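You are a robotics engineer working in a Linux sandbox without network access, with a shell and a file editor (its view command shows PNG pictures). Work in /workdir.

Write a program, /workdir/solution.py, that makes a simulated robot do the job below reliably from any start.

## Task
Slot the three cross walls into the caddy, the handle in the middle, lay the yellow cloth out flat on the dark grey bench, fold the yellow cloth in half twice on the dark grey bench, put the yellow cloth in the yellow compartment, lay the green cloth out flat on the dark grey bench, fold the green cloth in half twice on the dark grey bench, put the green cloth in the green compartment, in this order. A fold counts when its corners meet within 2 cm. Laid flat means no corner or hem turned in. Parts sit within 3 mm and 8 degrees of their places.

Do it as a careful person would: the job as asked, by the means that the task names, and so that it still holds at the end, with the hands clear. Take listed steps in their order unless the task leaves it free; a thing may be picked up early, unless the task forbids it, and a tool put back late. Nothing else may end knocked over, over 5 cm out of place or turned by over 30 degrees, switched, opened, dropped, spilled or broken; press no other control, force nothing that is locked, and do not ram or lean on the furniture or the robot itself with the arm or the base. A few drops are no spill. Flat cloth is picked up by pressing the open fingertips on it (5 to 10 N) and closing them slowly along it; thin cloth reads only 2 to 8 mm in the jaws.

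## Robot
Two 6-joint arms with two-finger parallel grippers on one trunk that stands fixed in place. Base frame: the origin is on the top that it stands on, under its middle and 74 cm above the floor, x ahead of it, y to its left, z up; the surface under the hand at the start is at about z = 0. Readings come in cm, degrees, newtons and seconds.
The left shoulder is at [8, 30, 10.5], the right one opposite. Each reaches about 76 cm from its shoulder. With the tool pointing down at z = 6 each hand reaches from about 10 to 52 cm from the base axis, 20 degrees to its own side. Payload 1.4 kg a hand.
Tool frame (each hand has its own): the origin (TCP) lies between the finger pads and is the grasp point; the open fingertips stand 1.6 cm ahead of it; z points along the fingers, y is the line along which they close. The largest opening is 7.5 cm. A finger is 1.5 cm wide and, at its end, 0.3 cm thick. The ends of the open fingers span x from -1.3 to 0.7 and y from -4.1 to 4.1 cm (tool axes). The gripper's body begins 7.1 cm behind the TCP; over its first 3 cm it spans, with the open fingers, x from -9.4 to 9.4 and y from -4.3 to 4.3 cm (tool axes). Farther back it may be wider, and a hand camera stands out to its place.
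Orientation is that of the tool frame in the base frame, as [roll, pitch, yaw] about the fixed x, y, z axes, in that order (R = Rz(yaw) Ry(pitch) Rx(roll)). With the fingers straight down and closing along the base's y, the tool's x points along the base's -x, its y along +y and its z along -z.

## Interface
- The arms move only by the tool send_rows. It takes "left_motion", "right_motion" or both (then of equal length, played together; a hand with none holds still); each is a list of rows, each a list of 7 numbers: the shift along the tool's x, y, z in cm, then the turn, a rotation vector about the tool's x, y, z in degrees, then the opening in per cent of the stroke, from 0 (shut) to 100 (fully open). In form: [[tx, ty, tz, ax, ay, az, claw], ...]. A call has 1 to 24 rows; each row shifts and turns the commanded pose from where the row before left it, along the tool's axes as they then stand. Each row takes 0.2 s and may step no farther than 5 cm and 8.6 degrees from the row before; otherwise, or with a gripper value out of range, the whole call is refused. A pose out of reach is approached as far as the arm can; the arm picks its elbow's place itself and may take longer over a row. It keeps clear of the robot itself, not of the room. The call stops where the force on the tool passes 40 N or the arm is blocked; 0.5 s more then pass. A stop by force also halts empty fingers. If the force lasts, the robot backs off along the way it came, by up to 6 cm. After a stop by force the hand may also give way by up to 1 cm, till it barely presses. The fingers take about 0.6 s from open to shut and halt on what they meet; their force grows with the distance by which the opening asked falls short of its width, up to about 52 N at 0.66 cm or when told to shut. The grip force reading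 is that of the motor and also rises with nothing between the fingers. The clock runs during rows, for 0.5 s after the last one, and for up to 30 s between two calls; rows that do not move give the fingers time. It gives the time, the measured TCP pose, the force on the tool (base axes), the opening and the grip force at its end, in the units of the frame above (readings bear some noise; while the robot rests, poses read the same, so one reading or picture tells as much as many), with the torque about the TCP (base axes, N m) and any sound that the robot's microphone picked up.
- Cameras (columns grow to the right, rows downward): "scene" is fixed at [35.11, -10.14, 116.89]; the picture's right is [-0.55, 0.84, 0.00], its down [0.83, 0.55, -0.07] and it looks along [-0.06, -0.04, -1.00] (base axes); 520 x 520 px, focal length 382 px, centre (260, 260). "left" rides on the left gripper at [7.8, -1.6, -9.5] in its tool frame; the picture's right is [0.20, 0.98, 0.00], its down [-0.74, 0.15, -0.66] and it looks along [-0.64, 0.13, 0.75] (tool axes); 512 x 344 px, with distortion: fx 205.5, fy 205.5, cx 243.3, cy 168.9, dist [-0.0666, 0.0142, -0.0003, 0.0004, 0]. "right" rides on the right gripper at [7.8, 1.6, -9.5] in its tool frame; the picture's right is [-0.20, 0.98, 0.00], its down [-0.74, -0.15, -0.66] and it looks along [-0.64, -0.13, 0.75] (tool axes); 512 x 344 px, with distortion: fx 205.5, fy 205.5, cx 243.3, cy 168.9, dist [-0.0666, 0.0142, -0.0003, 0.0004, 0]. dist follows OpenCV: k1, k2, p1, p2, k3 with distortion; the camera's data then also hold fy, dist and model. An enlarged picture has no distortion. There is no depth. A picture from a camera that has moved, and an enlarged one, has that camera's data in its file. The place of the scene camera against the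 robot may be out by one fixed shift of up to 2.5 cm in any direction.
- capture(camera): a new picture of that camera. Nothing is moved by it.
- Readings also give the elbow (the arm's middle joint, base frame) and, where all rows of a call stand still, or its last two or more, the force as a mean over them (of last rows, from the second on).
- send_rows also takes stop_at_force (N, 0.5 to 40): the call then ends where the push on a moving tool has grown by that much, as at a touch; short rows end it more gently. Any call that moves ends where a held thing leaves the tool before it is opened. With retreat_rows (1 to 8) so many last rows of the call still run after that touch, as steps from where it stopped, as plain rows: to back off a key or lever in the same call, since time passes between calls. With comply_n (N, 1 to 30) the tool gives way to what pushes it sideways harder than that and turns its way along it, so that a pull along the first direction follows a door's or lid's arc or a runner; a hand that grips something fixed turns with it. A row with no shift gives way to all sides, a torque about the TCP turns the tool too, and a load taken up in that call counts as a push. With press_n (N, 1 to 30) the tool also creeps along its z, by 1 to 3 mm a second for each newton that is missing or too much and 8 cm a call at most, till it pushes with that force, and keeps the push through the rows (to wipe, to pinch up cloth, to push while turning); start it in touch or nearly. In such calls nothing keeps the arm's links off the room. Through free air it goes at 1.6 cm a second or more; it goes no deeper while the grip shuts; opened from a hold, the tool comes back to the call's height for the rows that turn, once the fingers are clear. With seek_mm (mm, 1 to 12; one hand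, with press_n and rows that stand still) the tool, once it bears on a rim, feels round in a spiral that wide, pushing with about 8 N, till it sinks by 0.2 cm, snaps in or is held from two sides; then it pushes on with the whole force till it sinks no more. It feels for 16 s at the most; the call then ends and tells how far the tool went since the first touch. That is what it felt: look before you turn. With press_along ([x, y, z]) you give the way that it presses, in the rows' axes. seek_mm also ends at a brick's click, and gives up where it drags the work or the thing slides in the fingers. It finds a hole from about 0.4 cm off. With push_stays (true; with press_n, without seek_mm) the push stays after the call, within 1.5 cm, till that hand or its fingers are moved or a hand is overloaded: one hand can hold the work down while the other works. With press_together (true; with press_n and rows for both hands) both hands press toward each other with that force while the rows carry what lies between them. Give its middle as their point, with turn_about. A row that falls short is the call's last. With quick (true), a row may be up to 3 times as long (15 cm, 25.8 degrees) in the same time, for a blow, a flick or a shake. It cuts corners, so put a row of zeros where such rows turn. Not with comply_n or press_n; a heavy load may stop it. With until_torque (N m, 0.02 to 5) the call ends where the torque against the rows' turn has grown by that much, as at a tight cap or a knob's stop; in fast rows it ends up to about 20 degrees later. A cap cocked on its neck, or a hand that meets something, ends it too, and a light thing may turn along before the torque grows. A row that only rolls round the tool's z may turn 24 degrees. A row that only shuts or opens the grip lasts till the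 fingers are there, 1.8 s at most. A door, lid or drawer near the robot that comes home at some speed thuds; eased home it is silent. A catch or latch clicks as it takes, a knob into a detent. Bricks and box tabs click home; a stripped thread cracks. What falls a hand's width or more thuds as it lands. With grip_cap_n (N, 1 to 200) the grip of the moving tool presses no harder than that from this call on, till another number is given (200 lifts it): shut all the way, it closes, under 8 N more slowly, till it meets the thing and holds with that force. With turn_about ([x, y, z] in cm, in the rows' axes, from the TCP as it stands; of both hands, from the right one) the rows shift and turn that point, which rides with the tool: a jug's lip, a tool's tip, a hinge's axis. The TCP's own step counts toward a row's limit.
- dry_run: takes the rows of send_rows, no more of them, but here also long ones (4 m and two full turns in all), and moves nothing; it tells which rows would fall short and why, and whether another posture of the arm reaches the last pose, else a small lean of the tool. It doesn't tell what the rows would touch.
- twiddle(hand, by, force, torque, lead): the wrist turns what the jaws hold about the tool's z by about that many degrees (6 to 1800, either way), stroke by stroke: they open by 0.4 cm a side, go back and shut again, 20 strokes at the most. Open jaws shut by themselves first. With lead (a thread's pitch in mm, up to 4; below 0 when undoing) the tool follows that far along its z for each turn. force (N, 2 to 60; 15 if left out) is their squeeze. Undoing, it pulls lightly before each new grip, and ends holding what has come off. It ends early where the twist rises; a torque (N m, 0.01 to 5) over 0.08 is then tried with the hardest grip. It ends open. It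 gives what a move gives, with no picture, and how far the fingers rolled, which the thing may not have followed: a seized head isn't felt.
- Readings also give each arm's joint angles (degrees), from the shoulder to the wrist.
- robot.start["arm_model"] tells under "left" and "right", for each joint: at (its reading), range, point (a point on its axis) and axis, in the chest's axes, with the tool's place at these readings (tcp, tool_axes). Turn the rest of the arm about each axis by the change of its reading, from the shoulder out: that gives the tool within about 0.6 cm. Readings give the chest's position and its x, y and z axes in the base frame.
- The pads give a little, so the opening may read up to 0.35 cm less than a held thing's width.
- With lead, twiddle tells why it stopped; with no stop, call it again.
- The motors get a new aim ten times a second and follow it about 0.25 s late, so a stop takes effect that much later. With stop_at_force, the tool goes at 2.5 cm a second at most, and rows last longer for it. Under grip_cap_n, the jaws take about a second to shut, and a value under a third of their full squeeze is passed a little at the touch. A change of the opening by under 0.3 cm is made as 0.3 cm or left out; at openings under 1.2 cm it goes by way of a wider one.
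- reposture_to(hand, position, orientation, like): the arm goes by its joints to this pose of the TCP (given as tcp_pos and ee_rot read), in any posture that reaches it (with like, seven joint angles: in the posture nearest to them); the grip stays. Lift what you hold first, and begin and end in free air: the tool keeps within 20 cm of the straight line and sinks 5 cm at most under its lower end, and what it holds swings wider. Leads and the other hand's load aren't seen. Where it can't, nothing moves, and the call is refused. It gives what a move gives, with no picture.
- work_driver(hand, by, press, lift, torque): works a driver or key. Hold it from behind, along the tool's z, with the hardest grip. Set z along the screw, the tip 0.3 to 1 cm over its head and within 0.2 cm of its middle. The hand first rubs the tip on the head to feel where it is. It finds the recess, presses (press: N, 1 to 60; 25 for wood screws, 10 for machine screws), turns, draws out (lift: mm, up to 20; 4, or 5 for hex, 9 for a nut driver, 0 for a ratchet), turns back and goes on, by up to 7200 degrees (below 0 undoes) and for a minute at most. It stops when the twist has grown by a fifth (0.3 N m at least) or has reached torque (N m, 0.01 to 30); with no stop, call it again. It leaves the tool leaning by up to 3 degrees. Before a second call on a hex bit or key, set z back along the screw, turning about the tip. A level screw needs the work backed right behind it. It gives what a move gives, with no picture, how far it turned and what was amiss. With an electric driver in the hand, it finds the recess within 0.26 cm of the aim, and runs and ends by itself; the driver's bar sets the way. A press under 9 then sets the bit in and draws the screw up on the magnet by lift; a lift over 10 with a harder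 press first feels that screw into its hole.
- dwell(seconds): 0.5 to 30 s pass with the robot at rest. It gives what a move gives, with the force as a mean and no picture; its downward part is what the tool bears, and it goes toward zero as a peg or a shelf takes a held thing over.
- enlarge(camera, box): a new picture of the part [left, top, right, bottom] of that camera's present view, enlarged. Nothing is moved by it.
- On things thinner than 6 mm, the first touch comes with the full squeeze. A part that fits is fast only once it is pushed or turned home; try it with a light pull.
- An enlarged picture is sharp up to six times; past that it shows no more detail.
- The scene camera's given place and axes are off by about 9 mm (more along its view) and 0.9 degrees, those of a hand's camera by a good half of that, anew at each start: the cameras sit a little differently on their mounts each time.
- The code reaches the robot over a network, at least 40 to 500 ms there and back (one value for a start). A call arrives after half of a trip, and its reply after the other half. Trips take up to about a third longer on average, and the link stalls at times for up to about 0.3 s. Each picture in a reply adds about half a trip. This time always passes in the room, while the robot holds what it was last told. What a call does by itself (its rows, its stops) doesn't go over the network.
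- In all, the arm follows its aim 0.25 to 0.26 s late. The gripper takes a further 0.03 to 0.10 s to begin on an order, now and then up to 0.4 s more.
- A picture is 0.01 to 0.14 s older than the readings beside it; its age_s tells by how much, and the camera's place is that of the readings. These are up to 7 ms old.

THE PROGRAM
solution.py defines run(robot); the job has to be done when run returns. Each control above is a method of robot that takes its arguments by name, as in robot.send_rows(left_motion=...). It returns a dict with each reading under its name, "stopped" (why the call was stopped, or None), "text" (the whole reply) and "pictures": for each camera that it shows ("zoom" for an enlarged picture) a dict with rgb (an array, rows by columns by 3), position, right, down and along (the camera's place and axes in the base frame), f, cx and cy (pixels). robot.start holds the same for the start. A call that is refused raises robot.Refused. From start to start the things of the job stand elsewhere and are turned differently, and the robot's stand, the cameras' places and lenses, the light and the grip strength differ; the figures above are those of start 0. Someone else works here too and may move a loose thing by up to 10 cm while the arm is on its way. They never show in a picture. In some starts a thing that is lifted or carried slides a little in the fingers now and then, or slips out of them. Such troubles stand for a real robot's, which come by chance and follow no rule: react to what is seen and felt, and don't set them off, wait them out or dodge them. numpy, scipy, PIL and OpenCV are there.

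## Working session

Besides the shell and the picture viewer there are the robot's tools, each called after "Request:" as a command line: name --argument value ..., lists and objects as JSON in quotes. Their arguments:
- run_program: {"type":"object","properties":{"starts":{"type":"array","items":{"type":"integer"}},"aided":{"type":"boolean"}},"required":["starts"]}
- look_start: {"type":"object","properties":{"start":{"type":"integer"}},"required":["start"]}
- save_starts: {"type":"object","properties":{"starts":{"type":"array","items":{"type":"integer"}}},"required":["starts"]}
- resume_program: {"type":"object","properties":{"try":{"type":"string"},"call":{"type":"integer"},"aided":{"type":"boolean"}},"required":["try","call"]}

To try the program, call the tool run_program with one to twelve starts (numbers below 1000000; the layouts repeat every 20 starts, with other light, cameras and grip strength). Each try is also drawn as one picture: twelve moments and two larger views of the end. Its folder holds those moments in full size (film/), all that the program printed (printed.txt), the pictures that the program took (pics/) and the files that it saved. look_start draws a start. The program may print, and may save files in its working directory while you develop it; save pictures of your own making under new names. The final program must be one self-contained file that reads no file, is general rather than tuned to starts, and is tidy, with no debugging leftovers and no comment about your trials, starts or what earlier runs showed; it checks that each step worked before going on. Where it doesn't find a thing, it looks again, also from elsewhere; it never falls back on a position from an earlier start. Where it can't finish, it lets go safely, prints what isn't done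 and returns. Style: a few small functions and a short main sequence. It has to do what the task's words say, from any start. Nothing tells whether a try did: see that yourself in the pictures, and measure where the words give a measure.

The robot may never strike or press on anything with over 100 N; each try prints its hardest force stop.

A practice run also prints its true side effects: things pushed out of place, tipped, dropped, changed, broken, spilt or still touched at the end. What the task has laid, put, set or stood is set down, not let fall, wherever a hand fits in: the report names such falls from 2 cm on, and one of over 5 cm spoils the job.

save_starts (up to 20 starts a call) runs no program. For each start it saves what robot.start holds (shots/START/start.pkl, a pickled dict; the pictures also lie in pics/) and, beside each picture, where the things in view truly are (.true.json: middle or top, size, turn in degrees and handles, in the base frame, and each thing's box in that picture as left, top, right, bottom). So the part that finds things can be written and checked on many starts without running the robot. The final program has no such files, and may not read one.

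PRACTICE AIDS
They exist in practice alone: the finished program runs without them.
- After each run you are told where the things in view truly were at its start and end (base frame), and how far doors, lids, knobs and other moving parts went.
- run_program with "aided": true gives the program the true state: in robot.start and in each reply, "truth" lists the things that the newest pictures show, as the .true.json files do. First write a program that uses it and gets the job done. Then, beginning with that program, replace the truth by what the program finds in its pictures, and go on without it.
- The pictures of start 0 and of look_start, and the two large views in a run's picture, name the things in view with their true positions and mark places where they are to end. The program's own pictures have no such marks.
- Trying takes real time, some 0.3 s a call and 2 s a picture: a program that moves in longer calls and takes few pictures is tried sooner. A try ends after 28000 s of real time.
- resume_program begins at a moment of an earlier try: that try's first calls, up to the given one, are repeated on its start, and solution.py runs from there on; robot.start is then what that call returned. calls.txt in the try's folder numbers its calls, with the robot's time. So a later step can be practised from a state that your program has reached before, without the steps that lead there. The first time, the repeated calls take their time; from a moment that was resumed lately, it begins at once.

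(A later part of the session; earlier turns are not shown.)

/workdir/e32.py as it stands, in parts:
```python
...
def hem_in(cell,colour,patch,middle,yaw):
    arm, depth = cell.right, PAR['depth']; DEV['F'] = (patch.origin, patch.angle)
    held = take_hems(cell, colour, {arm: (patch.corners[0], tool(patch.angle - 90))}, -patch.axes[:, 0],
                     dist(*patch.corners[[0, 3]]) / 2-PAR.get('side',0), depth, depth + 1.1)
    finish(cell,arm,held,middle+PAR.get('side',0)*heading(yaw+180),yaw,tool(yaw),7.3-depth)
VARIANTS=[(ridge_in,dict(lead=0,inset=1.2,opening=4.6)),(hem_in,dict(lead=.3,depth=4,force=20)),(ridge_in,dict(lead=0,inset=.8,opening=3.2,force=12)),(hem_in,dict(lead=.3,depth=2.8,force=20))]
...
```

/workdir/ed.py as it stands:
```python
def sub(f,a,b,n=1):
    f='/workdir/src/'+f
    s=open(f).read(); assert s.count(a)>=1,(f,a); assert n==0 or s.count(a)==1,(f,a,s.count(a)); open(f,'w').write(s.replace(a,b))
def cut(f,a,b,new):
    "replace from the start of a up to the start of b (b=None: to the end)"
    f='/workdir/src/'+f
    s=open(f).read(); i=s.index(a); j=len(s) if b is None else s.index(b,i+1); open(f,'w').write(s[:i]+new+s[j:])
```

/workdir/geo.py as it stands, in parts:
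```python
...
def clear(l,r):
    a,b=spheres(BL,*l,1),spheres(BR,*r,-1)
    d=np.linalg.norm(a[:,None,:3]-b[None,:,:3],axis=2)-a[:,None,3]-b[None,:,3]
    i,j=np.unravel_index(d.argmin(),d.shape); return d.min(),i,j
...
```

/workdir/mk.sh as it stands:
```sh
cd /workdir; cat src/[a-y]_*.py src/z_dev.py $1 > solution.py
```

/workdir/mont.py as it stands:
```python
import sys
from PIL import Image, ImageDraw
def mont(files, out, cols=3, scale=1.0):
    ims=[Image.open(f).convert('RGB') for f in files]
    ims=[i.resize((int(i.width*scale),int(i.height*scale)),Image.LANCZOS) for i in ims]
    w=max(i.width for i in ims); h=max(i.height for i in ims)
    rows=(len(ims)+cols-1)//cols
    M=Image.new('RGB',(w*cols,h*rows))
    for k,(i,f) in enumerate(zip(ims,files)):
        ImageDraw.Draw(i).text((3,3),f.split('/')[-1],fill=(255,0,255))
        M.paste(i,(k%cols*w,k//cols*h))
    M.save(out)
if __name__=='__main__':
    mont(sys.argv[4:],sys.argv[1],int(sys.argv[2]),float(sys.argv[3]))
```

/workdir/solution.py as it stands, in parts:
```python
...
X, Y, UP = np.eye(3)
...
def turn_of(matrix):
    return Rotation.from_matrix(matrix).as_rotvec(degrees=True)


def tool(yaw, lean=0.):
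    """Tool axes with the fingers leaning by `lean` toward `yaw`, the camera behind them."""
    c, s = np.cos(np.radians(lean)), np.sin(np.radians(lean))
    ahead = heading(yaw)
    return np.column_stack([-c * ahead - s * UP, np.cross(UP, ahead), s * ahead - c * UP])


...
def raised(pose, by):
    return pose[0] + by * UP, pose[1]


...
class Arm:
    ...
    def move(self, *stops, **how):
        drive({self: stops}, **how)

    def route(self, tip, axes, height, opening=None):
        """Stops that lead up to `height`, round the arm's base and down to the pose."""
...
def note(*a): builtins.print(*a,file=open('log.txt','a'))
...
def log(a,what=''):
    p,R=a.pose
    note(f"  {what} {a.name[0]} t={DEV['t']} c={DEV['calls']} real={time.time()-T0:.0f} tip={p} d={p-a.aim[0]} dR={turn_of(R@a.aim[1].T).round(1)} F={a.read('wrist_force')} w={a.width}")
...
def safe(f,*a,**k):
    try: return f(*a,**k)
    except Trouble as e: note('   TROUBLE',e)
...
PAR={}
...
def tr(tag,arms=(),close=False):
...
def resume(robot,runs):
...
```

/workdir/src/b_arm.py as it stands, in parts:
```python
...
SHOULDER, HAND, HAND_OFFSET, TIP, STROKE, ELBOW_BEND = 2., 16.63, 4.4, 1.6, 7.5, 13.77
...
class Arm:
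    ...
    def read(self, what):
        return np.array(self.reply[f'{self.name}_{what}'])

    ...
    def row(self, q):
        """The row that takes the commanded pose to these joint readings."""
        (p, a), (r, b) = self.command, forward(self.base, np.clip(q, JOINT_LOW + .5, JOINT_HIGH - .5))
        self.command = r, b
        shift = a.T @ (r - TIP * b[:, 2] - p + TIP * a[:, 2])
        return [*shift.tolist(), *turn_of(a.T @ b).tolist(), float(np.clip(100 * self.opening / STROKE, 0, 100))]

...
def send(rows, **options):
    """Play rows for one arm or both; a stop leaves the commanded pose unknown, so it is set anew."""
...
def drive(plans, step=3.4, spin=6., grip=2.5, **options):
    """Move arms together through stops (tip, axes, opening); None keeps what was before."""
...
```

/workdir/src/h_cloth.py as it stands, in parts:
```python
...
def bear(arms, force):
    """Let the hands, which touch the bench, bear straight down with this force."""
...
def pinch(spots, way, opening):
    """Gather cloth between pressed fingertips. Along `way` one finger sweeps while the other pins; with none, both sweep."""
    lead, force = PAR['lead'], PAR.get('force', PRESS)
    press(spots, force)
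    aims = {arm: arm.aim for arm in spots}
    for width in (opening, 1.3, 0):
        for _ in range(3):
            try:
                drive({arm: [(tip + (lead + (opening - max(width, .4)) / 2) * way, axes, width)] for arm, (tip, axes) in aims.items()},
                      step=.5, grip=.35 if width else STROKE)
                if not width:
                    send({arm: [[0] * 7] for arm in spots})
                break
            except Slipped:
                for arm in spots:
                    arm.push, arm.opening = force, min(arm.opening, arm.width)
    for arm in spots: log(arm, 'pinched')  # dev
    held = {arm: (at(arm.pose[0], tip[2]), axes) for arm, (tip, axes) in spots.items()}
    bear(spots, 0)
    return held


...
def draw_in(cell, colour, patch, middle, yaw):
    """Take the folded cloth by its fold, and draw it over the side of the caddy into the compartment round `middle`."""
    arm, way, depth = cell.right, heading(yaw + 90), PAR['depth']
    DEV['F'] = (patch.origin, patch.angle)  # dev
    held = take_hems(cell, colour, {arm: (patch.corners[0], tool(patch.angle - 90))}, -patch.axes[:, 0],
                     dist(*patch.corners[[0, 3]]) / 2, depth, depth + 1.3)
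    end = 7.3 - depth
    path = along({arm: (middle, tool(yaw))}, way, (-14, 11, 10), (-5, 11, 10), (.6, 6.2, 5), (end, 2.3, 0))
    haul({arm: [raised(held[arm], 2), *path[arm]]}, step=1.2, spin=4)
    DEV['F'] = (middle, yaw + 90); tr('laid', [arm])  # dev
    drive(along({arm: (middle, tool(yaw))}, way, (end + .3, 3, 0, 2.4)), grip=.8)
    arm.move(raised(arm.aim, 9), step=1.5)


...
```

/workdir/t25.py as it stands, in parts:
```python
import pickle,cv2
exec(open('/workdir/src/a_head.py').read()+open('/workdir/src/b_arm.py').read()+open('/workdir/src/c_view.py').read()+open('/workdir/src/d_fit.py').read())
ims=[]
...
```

```bash
cd /workdir; cat runs/063*/log.txt | cut -c1-200 | grep -v level
```

```text
resumed 062_start41 yellowtwice 351.4 0.0999999999999659
   locate share 0.65 moved [ 0.87 -0.92 -0.  ] [-0.01 -0.03  0.67]
  touch r t=363.9 c=8 real=418 tip=[ 23.38 -18.24   0.37] d=[-0.05 -0.06  0.27] dR=[-0.   0.5 -0.5] F=[0.8 0.7 3.8] w=7.51
  swivelled 85 r t=374.1 c=12 real=452 tip=[ 39.84 -16.83   0.16] d=[-0.69 -0.52  0.09] dR=[-0.9  1.8 -1.3] F=[-4.1 -1.3  7.2] w=7.48
  see yellow at [ 40.  -16.3] 90.0 size [14.8 14.6] area 200 sides [14.   13.87 13.21 13.81] TRUE open 0.28 top 1.9 d [0.5 0.8 0.9 1.  1.  1. ] corners [ 47.  -23.2   0.2] [ 47.  -23.2   0.7] [ 47.1 -
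## yellowready call 230 t=385.1
PAR ridge_in {'lead': 0, 'inset': 1.2, 'opening': 4.6}
   before   w [2.99 4.61] d [0.5 0.8 0.9 1.  1.  1. ] P [-6.9 -7.   0.2] [-6.9 -7.   0.7] [-6.  -7.1  0.5] [-6.5 -6.3  0.1]
  touch r t=399.0 c=24 real=489 tip=[ 40.11 -10.15   0.34] d=[ 0.11 -0.05  0.14] dR=[-0.1 -0.2 -0.1] F=[-0.2  0.7  3.2] w=4.61
   STOP 29 stopped in row 10 (right hand): the held thing left the tool; the commanded pose is now the measured one
  pinched r t=410.0 c=33 real=540 tip=[ 40.25 -10.24   0.18] d=[ 0.25 -0.14  0.04] dR=[-0.3 -0.5  0.3] F=[ 1.1  0.1 10.2] w=0.17
   pinched  w [2.99 0.17] d [0.3 0.9 0.9 1.5 2.2 2.3] P [-7.8 -5.5  0.2] [-7.7 -5.5  0.5] [-5.6 -4.8  0.4] [-7.1 -4.9  0.1]
   hung     w [2.99 0.17] d [0.1 3.2 3.2 5.1 6.7 6.7] P [-16.4  -4.2   0.1] [-16.4  -4.1   0.2] [-10.9  -4.4   4. ] [-13.6  -2.6   0.1]
   laid     w [2.99 0.17] d [0.3 3.5 3.6 5.2 5.7 5.8] P [-9.1 -4.5  3.5] [-9.  -4.2  3.6] [-4.5 -6.2  0.6] [-8.2 -2.5  0.6]
   done     w [2.99 2.41] d [0.3 3.5 3.6 5.2 5.6 5.7] P [-9.1 -4.5  3.5] [-9.  -4.2  3.6] [-4.6 -6.2  0.6] [-8.2 -2.5  0.6]
```

Request:
resume_program --try "062_start41" --call 213 --aided true

```text
start 41: the program ran to its end; ended at 428 s after 45 calls; force stops 0; side effects: none; picture: runs/064_start41/film.png
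truly, at the start (base frame, cm): end wall middle [19.2, -18.5, 2.3], turned 155.0 degrees; handle wall middle [20.5, -15.6, 3.6], turned 155.0 degrees; end wall middle [21.9, -12.7, 2.3], turned 155.0 degrees; yellow cloth middle [38.9, -61.6, 0.0], its own corners [[54.2, -75.4, 0.1], [52.8, -47.3, 0.1], [24.5, -48.3, 0.1], [25.8, -76.4, 0.1]], 100% lying open; yellow compartment top [40.4, 5.5, 0.5], turned 90.0 degrees; green cloth middle [13.1, -65.6, 0.1], its own corners [[29.8, -77.7, 0.1], [25.4, -49.9, 0.2], [-2.7, -53.9, 0.1], [1.7, -81.7, 0.1]], 100% lying open; green compartment top [21.6, 5.5, 0.5], turned 90.0 degrees; wall rest middle [20.5, -15.6, 0.8], turned 65.0 degrees; cloth caddy middle [31.0, 5.5, 2.0], turned 90.0 degrees
truly, at the end (base frame, cm): end wall middle [49.7, 5.7, 2.3], turned -90.0 degrees; handle wall middle [30.9, 5.5, 3.6], turned -90.0 degrees; end wall middle [12.1, 5.5, 2.3], turned -90.0 degrees; yellow cloth middle [40.4, 5.5, 0.9], its own corners [[48.3, 0.0, 0.6], [48.2, 0.2, 1.0], [48.6, 2.0, 0.9], [46.3, -1.2, 0.6]], 28% lying open; dark grey bench top [18.5, -29.0, 0.0], turned 90.0 degrees; yellow compartment top [40.3, 5.7, 0.5], turned 90.0 degrees; green cloth middle [13.1, -65.6, 0.0], its own corners [[29.8, -77.7, 0.1], [25.4, -49.9, 0.1], [-2.7, -53.9, 0.1], [1.7, -81.7, 0.1]], 100% lying open; green compartment top [21.5, 5.6, 0.5], turned 90.0 degrees; cloth caddy middle [30.9, 5.6, 2.0], turned 90.0 degrees; wall rest middle [-9.7, -40.2, 0.8], turned -121.0 degrees; wipes carton middle [-8.0, 24.0, 5.5], turned 86.0 degrees
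```

```bash
cd /workdir; cat runs/064*/log.txt | cut -c1-200 | sed -n '/^PAR/,$p'; python3 mont.py v/m.png 5 0.6 $(ls runs/063*/k*.jpg | tail -6 | grep -v lar) $(ls runs/064*/k*.jpg | tail -6| grep -v lar)
```

```text
PAR hem_in {'lead': 0.3, 'depth': 4, 'force': 20}
   hem [ 0.45 -0.4 ] hidden False held True
   before   w [2.99 5.05] d [0.5 0.9 1.  1.  1.  1. ] P [-7.2 -6.8  0.2] [-7.2 -6.7  0.7] [-6.2 -6.9  0.5] [-6.7 -6.1  0.1]
  touch r t=397.1 c=24 real=71 tip=[ 40.64 -11.42   0.22] d=[ 0.08 -0.07  0.17] dR=[0.1 0.  0.1] F=[ 0.2 -0.6  2.1] w=5.05
  level 0.55 push 20.0 r t=398.5 c=25 real=75 tip=[ 40.62 -11.52  -0.08] d=[ 0.07 -0.17 -0.13] dR=[-0.2  0.2  0. ] F=[-0.6 -0.4 22.9] w=5.05
  level 0.47 push 20.0 r t=399.3 c=26 real=77 tip=[ 40.65 -11.49  -0.13] d=[ 0.1  -0.14 -0.15] dR=[-0.2  0.2 -0.1] F=[-2.  -0.7 20.6] w=5.05
  level -0.04 push 20.0 r t=400.1 c=27 real=79 tip=[ 40.67 -11.51  -0.15] d=[ 0.12 -0.16 -0.14] dR=[-0.3  0.3  0. ] F=[-2.7 -2.  18.9] w=5.05
   STOP 29 stopped in row 11 (right hand): the held thing left the tool; the commanded pose is now the measured one
  pinched r t=408.0 c=33 real=106 tip=[ 40.73 -13.49  -0.05] d=[ 0.17  0.51 -0.04] dR=[ 0.3 -0.3 -0.1] F=[ 1.9  3.  20.4] w=0.67
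   pinched  w [2.99 0.49] d [0.3 0.9 1.  1.3 1.3 1.3] P [-6.1 -8.   0.2] [-6.1 -8.   0.5] [-4.8 -8.   0.5] [-5.7 -7.2  0.1]
   hung     w [2.99 0.26] d [0.4 2.3 2.5 2.8 3.1 4.9] P [-10.5  -7.7   3.5] [-10.3  -7.6   3.8] [-8.  -8.3  5.3] [-10.9  -5.8   2.2]
   laid     w [2.99 0.26] d [0.5 1.9 2.2 2.2 2.3 4. ] P [-5.3 -8.   0.6] [-5.1 -7.9  1. ] [-3.2 -8.3  1. ] [-6.5 -6.1  0.6]
   done     w [2.99 2.44] d [0.5 1.8 2.  2.3 2.4 4. ] P [-5.6 -8.   0.6] [-5.4 -7.9  1. ] [-3.6 -8.3  0.9] [-6.8 -6.   0.6]
```

View /workdir/v/m.png

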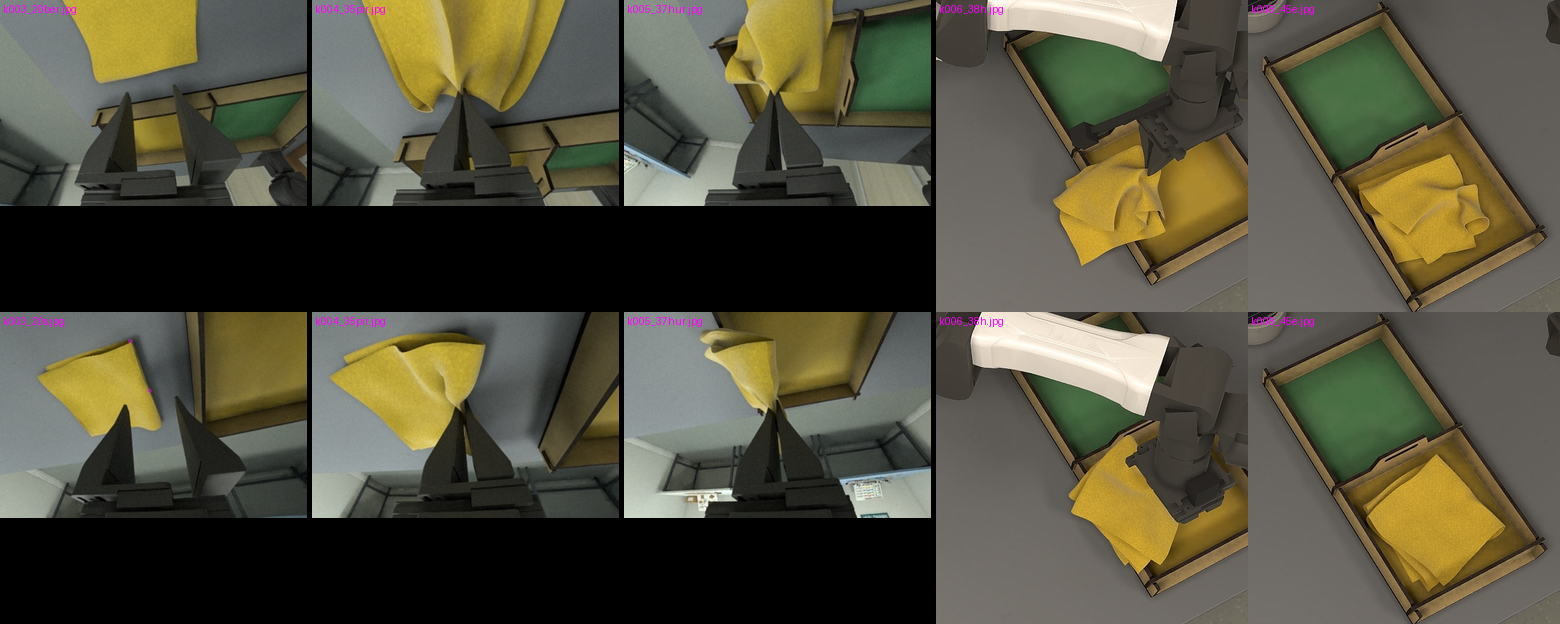

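```bash
cd /workdir && PYTHONPATH=. python3 - <<'E'
from ed import *
sub('b_arm.py',"return [*shift.tolist(), *turn_of(a.T @ b).tolist(), float(","return [*shift.round(5).tolist(), *turn_of(a.T @ b).round(5).tolist(), float(")
cut('h_cloth.py','    for width in (opening, 1.3, 0):','    for arm in spots: log(arm, \'pinched\')',"""    for width, follow in ((opening, 0), (2.2, 1), (1.3, 1), (0, 1)):
        for _ in range(3):
            try:
                drive({arm: [(tip + (lead + follow * (opening - 2.2) / 2) * way, axes, width)] for arm, (tip, axes) in aims.items()},
                      step=.5, grip=.35 if width else STROKE)
                if not width:
                    send({arm: [[0] * 7] for arm in spots})
                break
            except Slipped:
                for arm in spots:
                    arm.push, arm.opening = force, min(arm.opening, arm.width)
""")
E
sed -i 's/^VARIANTS=.*/VARIANTS=[(hem_in,dict(lead=.3,depth=6.3,force=18)),(hem_in,dict(lead=.3,depth=5.3,force=12)),(hem_in,dict(lead=.3,depth=6.3,force=10))]/; s/yaw,tool(yaw),7.3-depth)/yaw,tool(yaw),7.3-depth+.6)/; s/(-14, 11, 10), (-5, 11, 10), (.6, 6.2, 5), (end, 2.3, 0))/(-14, 11, 10), (end-7.5, 11, 10), (end-3.5, 6.2, 5), (end, 2.3, 0))/' e32.py; bash mk.sh e32.py; echo 0 > v/counter; python3 -c "import ast;ast.parse(open('solution.py').read())"; sed -n '/^def pinch/,/^def take/p' src/h_cloth.py
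```

```text
def pinch(spots, way, opening):
    """Gather cloth between pressed fingertips. Along `way` one finger sweeps while the other pins; with none, both sweep."""
    lead, force = PAR['lead'], PAR.get('force', PRESS)
    press(spots, force)
    aims = {arm: arm.aim for arm in spots}
    for width, follow in ((opening, 0), (2.2, 1), (1.3, 1), (0, 1)):
        for _ in range(3):
            try:
                drive({arm: [(tip + (lead + follow * (opening - 2.2) / 2) * way, axes, width)] for arm, (tip, axes) in aims.items()},
                      step=.5, grip=.35 if width else STROKE)
                if not width:
                    send({arm: [[0] * 7] for arm in spots})
                break
            except Slipped:
                for arm in spots:
                    arm.push, arm.opening = force, min(arm.opening, arm.width)
    for arm in spots: log(arm, 'pinched')  # dev
    held = {arm: (at(arm.pose[0], tip[2]), axes) for arm, (tip, axes) in spots.items()}
    bear(spots, 0)
    return held


def take_hems(cell, colour, corners, way, inset, depth, opening):
```

Request:
resume_program --try "062_start41" --call 213 --aided true

```text
start 41: the program ran to its end; ended at 433 s after 48 calls; force stops 0; side effects: none; picture: runs/065_start41/film.png
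truly, at the start (base frame, cm): end wall middle [19.2, -18.5, 2.3], turned 155.0 degrees; handle wall middle [20.5, -15.6, 3.6], turned 155.0 degrees; end wall middle [21.9, -12.7, 2.3], turned 155.0 degrees; yellow cloth middle [38.9, -61.6, 0.0], its own corners [[54.2, -75.4, 0.1], [52.8, -47.3, 0.1], [24.5, -48.3, 0.1], [25.8, -76.4, 0.1]], 100% lying open; yellow compartment top [40.4, 5.5, 0.5], turned 90.0 degrees; green cloth middle [13.1, -65.6, 0.1], its own corners [[29.8, -77.7, 0.1], [25.4, -49.9, 0.2], [-2.7, -53.9, 0.1], [1.7, -81.7, 0.1]], 100% lying open; green compartment top [21.6, 5.5, 0.5], turned 90.0 degrees; wall rest middle [20.5, -15.6, 0.8], turned 65.0 degrees; cloth caddy middle [31.0, 5.5, 2.0], turned 90.0 degrees
truly, at the end (base frame, cm): end wall middle [49.7, 5.7, 2.3], turned -90.0 degrees; handle wall middle [30.9, 5.5, 3.6], turned -90.0 degrees; end wall middle [12.1, 5.5, 2.3], turned -90.0 degrees; yellow cloth middle [40.0, 5.3, 1.0], its own corners [[47.6, -1.1, 0.6], [47.1, -1.0, 1.1], [47.2, 1.1, 1.0], [46.7, -1.2, 0.6]], 27% lying open; dark grey bench top [18.5, -29.0, 0.0], turned 90.0 degrees; yellow compartment top [40.3, 5.7, 0.5], turned 90.0 degrees; green cloth middle [13.1, -65.6, 0.0], its own corners [[29.8, -77.7, 0.1], [25.4, -49.9, 0.1], [-2.7, -53.9, 0.1], [1.7, -81.7, 0.1]], 100% lying open; green compartment top [21.5, 5.6, 0.5], turned 90.0 degrees; cloth caddy middle [30.9, 5.6, 2.0], turned 90.0 degrees; wall rest middle [-9.7, -40.2, 0.8], turned -121.0 degrees; wipes carton middle [-8.0, 24.0, 5.5], turned 86.0 degrees
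```

Request:
resume_program --try "062_start41" --call 213 --aided true

```text
start 41: the program ran to its end; ended at 433 s after 44 calls; force stops 0; side effects: none; picture: runs/066_start41/film.png
truly, at the start (base frame, cm): end wall middle [19.2, -18.5, 2.3], turned 155.0 degrees; handle wall middle [20.5, -15.6, 3.6], turned 155.0 degrees; end wall middle [21.9, -12.7, 2.3], turned 155.0 degrees; yellow cloth middle [38.9, -61.6, 0.0], its own corners [[54.2, -75.4, 0.1], [52.8, -47.3, 0.1], [24.5, -48.3, 0.1], [25.8, -76.4, 0.1]], 100% lying open; yellow compartment top [40.4, 5.5, 0.5], turned 90.0 degrees; green cloth middle [13.1, -65.6, 0.1], its own corners [[29.8, -77.7, 0.1], [25.4, -49.9, 0.2], [-2.7, -53.9, 0.1], [1.7, -81.7, 0.1]], 100% lying open; green compartment top [21.6, 5.5, 0.5], turned 90.0 degrees; wall rest middle [20.5, -15.6, 0.8], turned 65.0 degrees; cloth caddy middle [31.0, 5.5, 2.0], turned 90.0 degrees
truly, at the end (base frame, cm): end wall middle [49.7, 5.7, 2.3], turned -90.0 degrees; handle wall middle [30.9, 5.5, 3.6], turned -90.0 degrees; end wall middle [12.1, 5.5, 2.3], turned -90.0 degrees; yellow cloth middle [39.7, 5.3, 1.0], its own corners [[47.1, -1.0, 0.7], [45.3, -1.4, 0.9], [47.3, 0.6, 0.9], [45.9, -0.9, 0.6]], 27% lying open; dark grey bench top [18.5, -29.0, 0.0], turned 90.0 degrees; yellow compartment top [40.3, 5.7, 0.5], turned 90.0 degrees; green cloth middle [13.1, -65.6, 0.0], its own corners [[29.8, -77.7, 0.1], [25.4, -49.9, 0.1], [-2.7, -53.9, 0.1], [1.7, -81.7, 0.1]], 100% lying open; green compartment top [21.5, 5.6, 0.5], turned 90.0 degrees; cloth caddy middle [30.9, 5.6, 2.0], turned 90.0 degrees; wall rest middle [-9.7, -40.2, 0.8], turned -121.0 degrees; wipes carton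 middle [-8.0, 24.0, 5.5], turned 86.0 degrees
```

```bash
cd /workdir; for r in 065 066; do cat runs/$r*/log.txt | cut -c1-200 | sed -n '/^PAR/,$p' | grep -v "level\|touch"; done; python3 mont.py v/m.png 4 0.6 $(ls runs/065*/k*.jpg | tail -5 | grep -v lar) $(ls runs/066*/k*.jpg | tail -5| grep -v lar)
```

```text
PAR hem_in {'lead': 0.3, 'depth': 6.3, 'force': 18}
   hem [ 0.71 -0.41] hidden False held True
   before   w [2.99 7.51] d [0.5 0.9 1.  1.  1.  1. ] P [-7.2 -6.9  0.2] [-7.2 -6.9  0.7] [-6.2 -7.   0.5] [-6.7 -6.2  0.1]
   STOP 32 stopped in row 3 (right hand): the held thing left the tool; the commanded pose is now the measured one
  pinched r t=412.6 c=36 real=107 tip=[ 40.89 -14.92  -0.04] d=[0.34 0.58 0.03] dR=[ 1.  -0.6  0.1] F=[-3.7  2.  17.6] w=0.93
   pinched  w [2.99 0.9 ] d [0.5 0.9 1.  1.  1.3 1.3] P [-6.9 -6.7  0.2] [-6.9 -6.6  0.7] [-5.6 -6.5  0.5] [-6.4 -6.   0.1]
   hung     w [2.99 0.9 ] d [0.4 0.5 0.9 2.2 2.3 2.4] P [-9.3 -7.9  4.3] [-9.5 -7.4  4.4] [-8.  -6.9  5.9] [-9.6 -7.1  4.1]
   laid     w [2.99 0.9 ] d [0.8 0.8 0.9 2.1 2.3 2.5] P [-6.6 -7.3  0.6] [-6.5 -6.8  1.2] [-4.4 -6.8  1. ] [-6.8 -6.4  0.6]
   done     w [2.99 2.41] d [0.7 0.7 0.9 2.1 2.3 2.4] P [-6.7 -7.3  0.6] [-6.6 -6.8  1.1] [-4.5 -6.9  1. ] [-6.8 -6.4  0.6]
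PAR hem_in {'lead': 0.3, 'depth': 5.3, 'force': 12}
   hem [ 0.67 -0.25] hidden False held True
   before   w [2.99 6.41] d [0.5 0.9 1.  1.  1.  1. ] P [-7.1 -7.   0.2] [-7.1 -6.9  0.7] [-6.1 -7.   0.5] [-6.6 -6.2  0.1]
  pinched r t=412.6 c=32 real=124 tip=[ 40.93 -14.58   0.06] d=[ 0.43 -0.07  0.07] dR=[ 0.3 -1.1  0.1] F=[-0.7  2.2  9.9] w=0.43
   pinched  w [2.99 0.35] d [0.6 0.6 0.9 1.  1.1 1.3] P [-7.  -6.8  0.2] [-7.3 -6.6  0.7] [-6.2 -6.6  0.5] [-6.2 -6.2  0.1]
   hung     w [2.99 0.35] d [1.  1.1 2.  2.  2.2 3. ] P [-10.3  -7.3   3.7] [-10.9  -5.4   3.7] [-8.7 -7.1  4.8] [-10.3  -6.2   3.6]
   laid     w [2.99 0.35] d [1.  1.2 1.6 2.  2.1 3. ] P [-6.5 -6.8  0.7] [-7.  -4.9  1. ] [-4.9 -7.   0.9] [-6.4 -5.6  0.6]
   done     w [2.99 2.38] d [0.8 1.2 1.6 1.9 2.1 2.8] P [-6.6 -6.8  0.7] [-7.  -5.   0.9] [-5.  -7.   0.9] [-6.5 -5.6  0.6]
```

View /workdir/v/m.png

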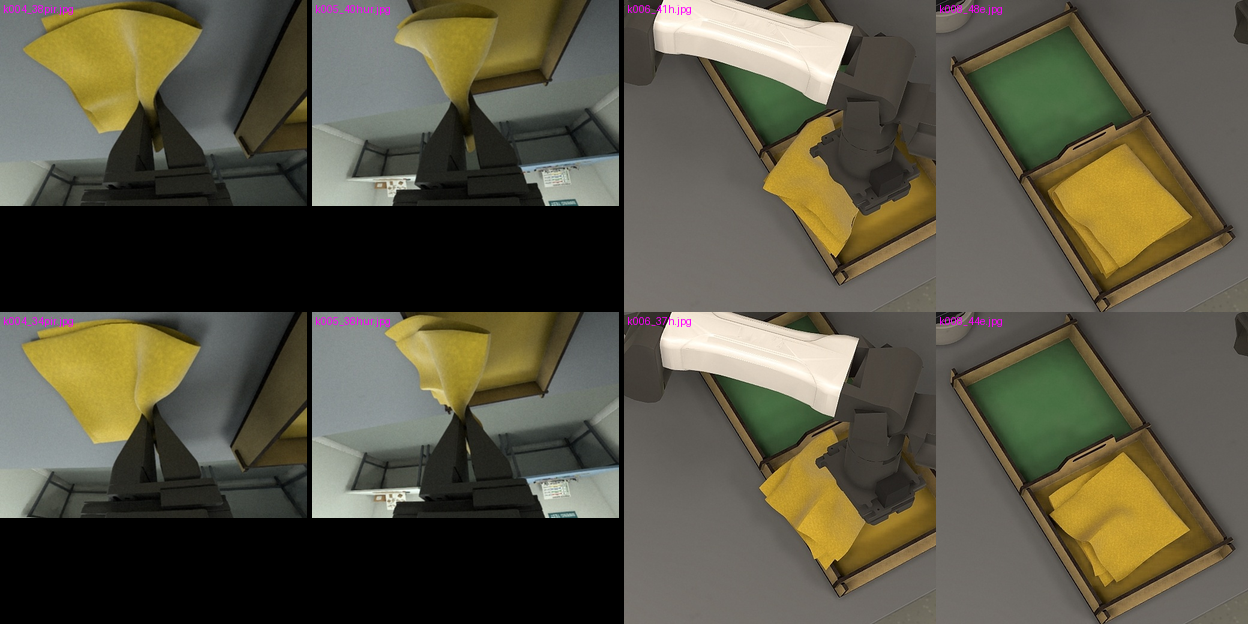

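```bash
cd /workdir && sed -i 's/^VARIANTS=.*/VARIANTS=[(hem_in,dict(lead=.3,depth=6.3,force=18,side=-3)),(hem_in,dict(lead=.6,depth=6.5,force=24,side=-1.8))]/' e32.py; bash mk.sh e32.py; echo 0 > v/counter
```

```text
(no output)
```

Request:
resume_program --try "062_start41" --call 213 --aided true

```text
start 41: the program ran to its end; ended at 434 s after 45 calls; force stops 0; side effects: none; picture: runs/067_start41/film.png
truly, at the start (base frame, cm): end wall middle [19.2, -18.5, 2.3], turned 155.0 degrees; handle wall middle [20.5, -15.6, 3.6], turned 155.0 degrees; end wall middle [21.9, -12.7, 2.3], turned 155.0 degrees; yellow cloth middle [38.9, -61.6, 0.0], its own corners [[54.2, -75.4, 0.1], [52.8, -47.3, 0.1], [24.5, -48.3, 0.1], [25.8, -76.4, 0.1]], 100% lying open; yellow compartment top [40.4, 5.5, 0.5], turned 90.0 degrees; green cloth middle [13.1, -65.6, 0.1], its own corners [[29.8, -77.7, 0.1], [25.4, -49.9, 0.2], [-2.7, -53.9, 0.1], [1.7, -81.7, 0.1]], 100% lying open; green compartment top [21.6, 5.5, 0.5], turned 90.0 degrees; wall rest middle [20.5, -15.6, 0.8], turned 65.0 degrees; cloth caddy middle [31.0, 5.5, 2.0], turned 90.0 degrees
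truly, at the end (base frame, cm): end wall middle [49.7, 5.7, 2.3], turned -90.0 degrees; handle wall middle [30.9, 5.5, 3.6], turned -90.0 degrees; end wall middle [12.1, 5.5, 2.3], turned -90.0 degrees; yellow cloth middle [41.4, 4.1, 0.9], its own corners [[49.1, -1.8, 0.8], [49.4, 0.8, 2.5], [49.4, 2.3, 2.3], [48.1, -2.4, 0.6]], 29% lying open; dark grey bench top [18.5, -29.0, 0.0], turned 90.0 degrees; yellow compartment top [40.3, 5.7, 0.5], turned 90.0 degrees; green cloth middle [13.1, -65.6, 0.0], its own corners [[29.8, -77.7, 0.1], [25.4, -49.9, 0.1], [-2.7, -53.9, 0.1], [1.7, -81.7, 0.1]], 100% lying open; green compartment top [21.5, 5.6, 0.5], turned 90.0 degrees; cloth caddy middle [30.9, 5.6, 2.0], turned 90.0 degrees; wall rest middle [-9.7, -40.2, 0.8], turned -121.0 degrees; wipes carton middle [-8.0, 24.0, 5.5], turned 86.0 degrees
```

Request:
resume_program --try "062_start41" --call 213 --aided true

```text
start 41: the program ran to its end; ended at 407 s after 31 calls; force stops 0; side effects: yellow cloth is still touched; picture: runs/068_start41/film.png
truly, at the start (base frame, cm): end wall middle [19.2, -18.5, 2.3], turned 155.0 degrees; handle wall middle [20.5, -15.6, 3.6], turned 155.0 degrees; end wall middle [21.9, -12.7, 2.3], turned 155.0 degrees; yellow cloth middle [38.9, -61.6, 0.0], its own corners [[54.2, -75.4, 0.1], [52.8, -47.3, 0.1], [24.5, -48.3, 0.1], [25.8, -76.4, 0.1]], 100% lying open; yellow compartment top [40.4, 5.5, 0.5], turned 90.0 degrees; green cloth middle [13.1, -65.6, 0.1], its own corners [[29.8, -77.7, 0.1], [25.4, -49.9, 0.2], [-2.7, -53.9, 0.1], [1.7, -81.7, 0.1]], 100% lying open; green compartment top [21.6, 5.5, 0.5], turned 90.0 degrees; wall rest middle [20.5, -15.6, 0.8], turned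 65.0 degrees; cloth caddy middle [31.0, 5.5, 2.0], turned 90.0 degrees
truly, at the end (base frame, cm): end wall middle [49.7, 5.7, 2.3], turned -90.0 degrees; handle wall middle [30.9, 5.5, 3.6], turned -90.0 degrees; end wall middle [12.1, 5.5, 2.3], turned -90.0 degrees; yellow cloth middle [40.1, -17.6, 0.8], its own corners [[46.7, -23.5, 0.2], [46.7, -23.6, 0.7], [46.7, -22.5, 0.5], [46.0, -23.1, 0.1]], 22% lying open; dark grey bench top [18.5, -29.0, 0.0], turned 90.0 degrees; yellow compartment top [40.3, 5.7, 0.5], turned 90.0 degrees; green cloth middle [13.1, -65.6, 0.0], its own corners [[29.8, -77.7, 0.1], [25.4, -49.9, 0.1], [-2.7, -53.9, 0.1], [1.7, -81.7, 0.1]], 100% lying open; green compartment top [21.5, 5.6, 0.5], turned 90.0 degrees; cloth caddy middle [30.9, 5.6, 2.0], turned 90.0 degrees; wipes carton middle [-8.0, 24.0, 5.5], turned 86.0 degrees
```

```bash
cd /workdir; for r in 067 068; do cat runs/$r*/log.txt | cut -c1-200 | sed -n '/^PAR/,$p' | grep -v "level\|touch"; done; python3 mont.py v/m.png 4 0.6 $(ls runs/067*/k*.jpg | tail -5 | grep -v lar) $(ls runs/068*/k*.jpg | tail -5| grep -v lar)
```

```text
PAR hem_in {'lead': 0.3, 'depth': 6.3, 'force': 18, 'side': -3}
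   hem [ 0.22 -0.39] hidden False held False
   before   w [2.99 7.51] d [0.5 0.9 1.  1.  1.  1.1] P [-7.2 -6.9  0.2] [-7.2 -6.8  0.7] [-6.2 -7.   0.5] [-6.7 -6.1  0.1]
  pinched r t=413.5 c=33 real=135 tip=[ 43.61 -14.68  -0.  ] d=[0.52 0.22 0.04] dR=[ 0.6 -1.1 -0. ] F=[ 0.9  1.2 16.5] w=0.46
   pinched  w [2.99 0.41] d [0.4 0.9 1.1 1.8 1.8 1.9] P [-6.4 -7.3  0.2] [-6.5 -7.4  0.6] [-4.8 -7.6  0.9] [-6.  -6.5  0.1]
   hung     w [2.99 0.32] d [1.6 2.1 2.9 4.1 4.8 5.8] P [-11.1  -6.1   2.8] [-9.  -7.   4.6] [-7.9 -6.6  6.3] [-11.   -5.    1.7]
   laid     w [2.99 0.32] d [1.2 1.3 3.1 3.9 4.3 5.1] P [-7.4 -5.7  0.8] [-4.7 -6.1  2.2] [-3.4 -6.1  2.2] [-8.  -4.7  0.6]
   done     w [2.99 2.41] d [1.2 1.5 3.1 3.9 4.4 5.2] P [-7.4 -5.8  0.8] [-4.8 -6.1  2.5] [-3.3 -6.1  2.3] [-8.  -4.8  0.6]
PAR hem_in {'lead': 0.6, 'depth': 6.5, 'force': 24, 'side': -1.8}
   hem [ 0.55 -0.25] hidden False held True
   before   w [2.99 7.51] d [0.5 0.9 1.  1.  1.  1. ] P [-7.2 -6.9  0.2] [-7.2 -6.9  0.7] [-6.2 -7.   0.5] [-6.7 -6.2  0.1]
   STOP 29 stopped in row 3 (right hand): the held thing left the tool; the commanded pose is now the measured one
Traceback (most recent call last):
  File "solution.py", line 1622, in run
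    f(cell,colour,**ex)
    ~^^^^^^^^^^^^^^^^^^
  File "solution.py", line 1607, in hem_in
    held = take_hems(cell, colour, {arm: (patch.corners[0], tool(patch.angle - 90))}, -patch.axes[:, 0],
  File "solution.py", line 1228, in take_hems
    held = pinch({arm: (hems[arm] + (depth - opening / 2) * way + (.05 + .6 * axes[:, 2] @ inward[arm]) * UP, axes)
  File "solution.py", line 1202, in pinch
    drive({arm: [(tip + (lead + follow * (opening - 2.2) / 2) * way, axes, width)] for arm, (tip, axes) in aims.items()},
    ~~~~~^^^^^^^^^^^^^^^^^^^^^^^^^^^^^^^^^^^^^^^^^^^^^^^^^^^^^^^^^^^^^^^^^^^^^^^^^^^^^^^^^^^^^^^^^^^^^^^^^^^^^^^^^^^^^^^^
  File "solution.py", line 293, in drive
    send({arm: arm.rows(paths[arm][1:]) for arm in plans}, **options)
    ~~~~^^^^^^^^^^^^^^^^^^^^^^^^^^^^^^^^^^^^^^^^^^^^^^^^^^^^^^^^^^^^^
  File "solution.py", line 265, in send
    reply = arms[0].robot.send_rows(**{a.name + '_motion': rows[a][i:i + 24] for a in arms}, **options)
  File "solution.py", line 1493, in f
    r=getattr(s.r,k)(**kw); s.see(r)
Refused: row 1 steps farther than a row can; nothing moved
```

View /workdir/v/m.png

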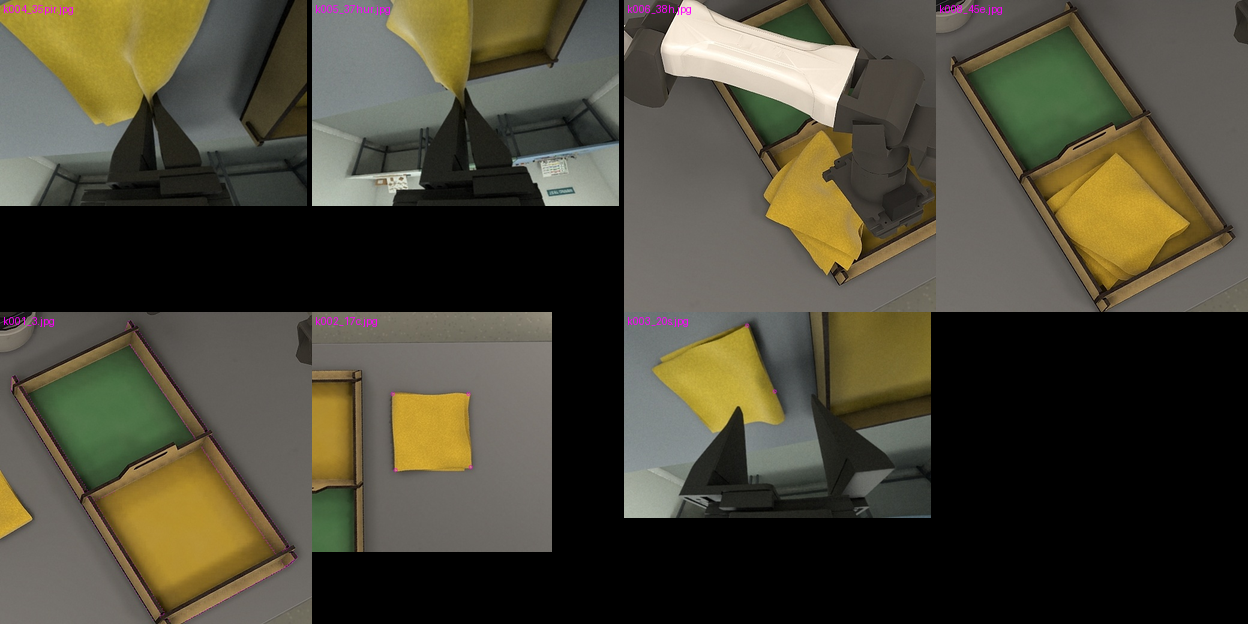

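```bash
cd /workdir && PYTHONPATH=. python3 - <<'E'
from ed import *
sub('h_cloth.py',"""                for arm in spots:
                    arm.push, arm.opening = force, min(arm.opening, arm.width)
""","""                for arm in spots:
                    arm.opening = min(arm.opening, arm.width)
                bear(spots, force)
""")
E
cat > e33.py <<'E'


def counter():
    n=int(open('/workdir/v/counter').read()); open('/workdir/v/counter','w').write(str(n+1)); return n
def trial(cell,colour,patch,kind,opening,**par):
    PAR.clear(); PAR.update(par); note('PAR',kind,opening,par)
    arm=cell.right; DEV['F']=(patch.origin,patch.angle); a=patch.axes[:,0]
    if kind=='across': spot=(patch.origin+par.get('off',0)*a+.3*UP,tool(patch.angle-90)); way=0*X
    if kind=='side': spot=(patch.origin+.3*UP,tool(patch.angle)); way=0*X
    arm.move(*arm.route(*raised(spot,4),7,opening))
    held=pinch({arm:spot},way,opening); tr('pinched',[arm])
    safe(haul,{arm:[raised(held[arm],6)]},step=1.5); tr('hung',[arm])
    arm.move(raised(held[arm],.3),step=1.2); arm.move((None,None,opening),grip=.6); arm.move(raised(arm.aim,6),step=2); tr('opened',[arm])
def run(robot):
    cell,ex,run_,name=resume(robot,[f'{i:03d}' for i in range(62,200)])
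    colour=DEV['colour']; DEV['stage']='in'; p=ex['p']; p.angle=p.angle
    try:
        V=[[('across',7.5,dict(lead=0,force=24)),('side',7.5,dict(lead=0,force=24))]][counter()]
        for kind,opening,par in V:
            p2=copy.copy(p)
            trial(cell,colour,p,kind,opening,**par)
    except Exception: note(traceback.format_exc())
E
sed -i "s/spot=(patch.origin+par.get('off',0)\*a+.3\*UP,tool(patch.angle-90))/spot=(patch.origin+par.get('off',0)*a+.3*UP,tool(patch.angle+90))/" e33.py
bash mk.sh e33.py; echo 0 > v/counter; python3 -c "import ast;ast.parse(open('solution.py').read())"; grep "see yellow" runs/062_start41/log.txt | cut -c1-80
```

```text
  see yellow at [ 39.89 -61.03] 3.1 size [28.67 29.25] area 742 sides [27.79 28.
  see yellow at [ 32.26 -24.66] 1.7 size [29.3  28.94] area 784 sides [27.78 27.
  see yellow at [ 24.65 -24.79] 2.3 size [14.98 29.17] area 393 sides [27.93 14.
  see yellow at [ 32.11 -17.27] -85.3 size [14.59 28.81] area 387 sides [27.55 1
  see yellow at [ 23.44 -18.19] 5.9 size [14.41 15.1 ] area 197 sides [14.04 13.
  see yellow at [ 40.07 -16.12] 89.1 size [14.56 14.7 ] area 201 sides [14.15 13
```

Request:
resume_program --try "062_start41" --call 213 --aided true

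```text
start 41: the program ran to its end; ended at 429 s after 50 calls; force stops 0; side effects: none; picture: runs/069_start41/film.png
truly, at the start (base frame, cm): end wall middle [19.2, -18.5, 2.3], turned 155.0 degrees; handle wall middle [20.5, -15.6, 3.6], turned 155.0 degrees; end wall middle [21.9, -12.7, 2.3], turned 155.0 degrees; yellow cloth middle [38.9, -61.6, 0.0], its own corners [[54.2, -75.4, 0.1], [52.8, -47.3, 0.1], [24.5, -48.3, 0.1], [25.8, -76.4, 0.1]], 100% lying open; yellow compartment top [40.4, 5.5, 0.5], turned 90.0 degrees; green cloth middle [13.1, -65.6, 0.1], its own corners [[29.8, -77.7, 0.1], [25.4, -49.9, 0.2], [-2.7, -53.9, 0.1], [1.7, -81.7, 0.1]], 100% lying open; green compartment top [21.6, 5.5, 0.5], turned 90.0 degrees; wall rest middle [20.5, -15.6, 0.8], turned 65.0 degrees; cloth caddy middle [31.0, 5.5, 2.0], turned 90.0 degrees
truly, at the end (base frame, cm): end wall middle [49.7, 5.7, 2.3], turned -90.0 degrees; handle wall middle [30.9, 5.5, 3.6], turned -90.0 degrees; end wall middle [12.1, 5.5, 2.3], turned -90.0 degrees; yellow cloth middle [23.1, -17.1, 1.0], its own corners [[16.3, -19.8, 0.1], [18.2, -20.7, 0.1], [20.8, -25.8, 0.1], [20.6, -22.3, 0.1]], 24% lying open; dark grey bench top [18.5, -29.0, 0.0], turned 90.0 degrees; yellow compartment top [40.3, 5.7, 0.5], turned 90.0 degrees; green cloth middle [13.1, -65.6, 0.0], its own corners [[29.8, -77.7, 0.1], [25.4, -49.9, 0.1], [-2.7, -53.9, 0.1], [1.7, -81.7, 0.1]], 100% lying open; green compartment top [21.5, 5.6, 0.5], turned 90.0 degrees; cloth caddy middle [30.9, 5.6, 2.0], turned 90.0 degrees; wipes carton middle [-8.0, 24.0, 5.5], turned 86.0 degrees; wall rest middle [-9.7, -40.2, 0.8], turned -121.0 degrees
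```

```bash
cd /workdir; for r in 069; do cat runs/$r*/log.txt | cut -c1-200 | sed -n '/^PAR/,$p' | grep -v "touch"; done; python3 mont.py v/m.png 3 0.7 $(ls runs/069*/k*.jpg )
```

```text
PAR across 7.5 {'lead': 0, 'force': 24}
  level -0.64 push 24.0 r t=365.2 c=7 real=19 tip=[ 23.03 -18.53   0.13] d=[-0.41 -0.34 -0.17] dR=[-0.5  1.2 -0.5] F=[ 1.9  1.4 26.1] w=7.48
  level 0.66 push 24.0 r t=366.3 c=8 real=23 tip=[ 23.2  -18.43   0.1 ] d=[-0.23 -0.24 -0.17] dR=[-0.6  0.5 -0.6] F=[-5.4  0.7 23.6] w=7.45
  level 0.36 push 24.1 r t=367.1 c=9 real=26 tip=[ 23.23 -18.43   0.23] d=[-0.2  -0.24 -0.01] dR=[-0.1  0.7 -0.7] F=[-1.4  0.7 24.1] w=7.48
  level -0.33 push 24.1 r t=367.9 c=10 real=29 tip=[ 23.1  -18.43   0.18] d=[-0.34 -0.25 -0.03] dR=[-0.1  1.1 -0.6] F=[ 2.   2.5 24. ] w=7.48
  level -0.26 push 24.1 r t=368.7 c=11 real=31 tip=[ 23.2  -18.43   0.15] d=[-0.23 -0.24 -0.03] dR=[-0.1  1.  -0.7] F=[-1.3  0.2 24.9] w=7.48
   STOP 14 stopped in row 2 (right hand): the held thing left the tool; the commanded pose is now the measured one
  pinched r t=380.0 c=19 real=87 tip=[ 23.03 -18.48  -0.  ] d=[-0.41 -0.29 -0.18] dR=[-0.6  0.9 -0.6] F=[ 0.2 -0.4 27.1] w=0.23
   pinched  w [2.99 0.23] d [0.5 0.8 0.9 3.7 3.7 4.2] P [-6.3 -6.8  0.1] [-5.8 -6.3  0.5] [-2.1 -6.4  0.5] [-5.8 -6.   0.1]
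   hung     w [2.99 0.23] d [0.9 3.9 4.4 4.9 6.7 7. ] P [-6.6 -6.9  0.1] [-2.2 -6.7  0.8] [-2.3 -6.6  5.7] [-6.  -6.1  0.1]
   opened   w [2.99 7.51] d [0.9 2.2 2.5 2.9 4.8 5.2] P [-7.8 -5.9  0.2] [-5.6 -7.   0.6] [-2.8 -7.6  0.1] [-7.  -5.4  0.1]
PAR side 7.5 {'lead': 0, 'force': 24}
  level 0.72 push 24.0 r t=400.1 c=33 real=161 tip=[ 23.35 -18.41   0.16] d=[-0.09 -0.23 -0.14] dR=[-0.8  0.  -0.4] F=[-1.2  2.4 27. ] w=7.48
  level 0.11 push 24.0 r t=400.9 c=34 real=164 tip=[ 23.42 -18.23   0.18] d=[-0.02 -0.04 -0.09] dR=[ 0. -0.  0.] F=[-1.3 -0.6 25.1] w=7.48
   STOP 36 stopped in row 16 (right hand): the held thing left the tool; the commanded pose is now the measured one
  pinched r t=413.7 c=42 real=224 tip=[ 23.39 -18.4    0.15] d=[-0.05 -0.21 -0.12] dR=[-0.5 -0.1  0.2] F=[-0.3 -1.5 28.2] w=0.9
   pinched  w [2.99 0.81] d [1.4 2.1 2.8 3.2 3.2 3.7] P [-5.9 -6.4  0.1] [-3.3 -6.5  1. ] [-3.1 -4.4  1.3] [-6.  -5.   0.1]
   hung     w [2.99 0.38] d [1.8 2.  3.3 3.5 4.1 5.9] P [-5.8 -1.7  0.1] [-4.  -2.5  0.6] [-1.3 -4.4  2.9] [-2.9 -3.7  0.1]
   opened   w [2.99 7.51] d [2.1 2.9 3.5 5.  5.7 7.5] P [-6.9 -0.7  0.1] [-5.1 -1.8  0.1] [-3.  -7.1  0.1] [-2.8 -3.6  0.1]
```

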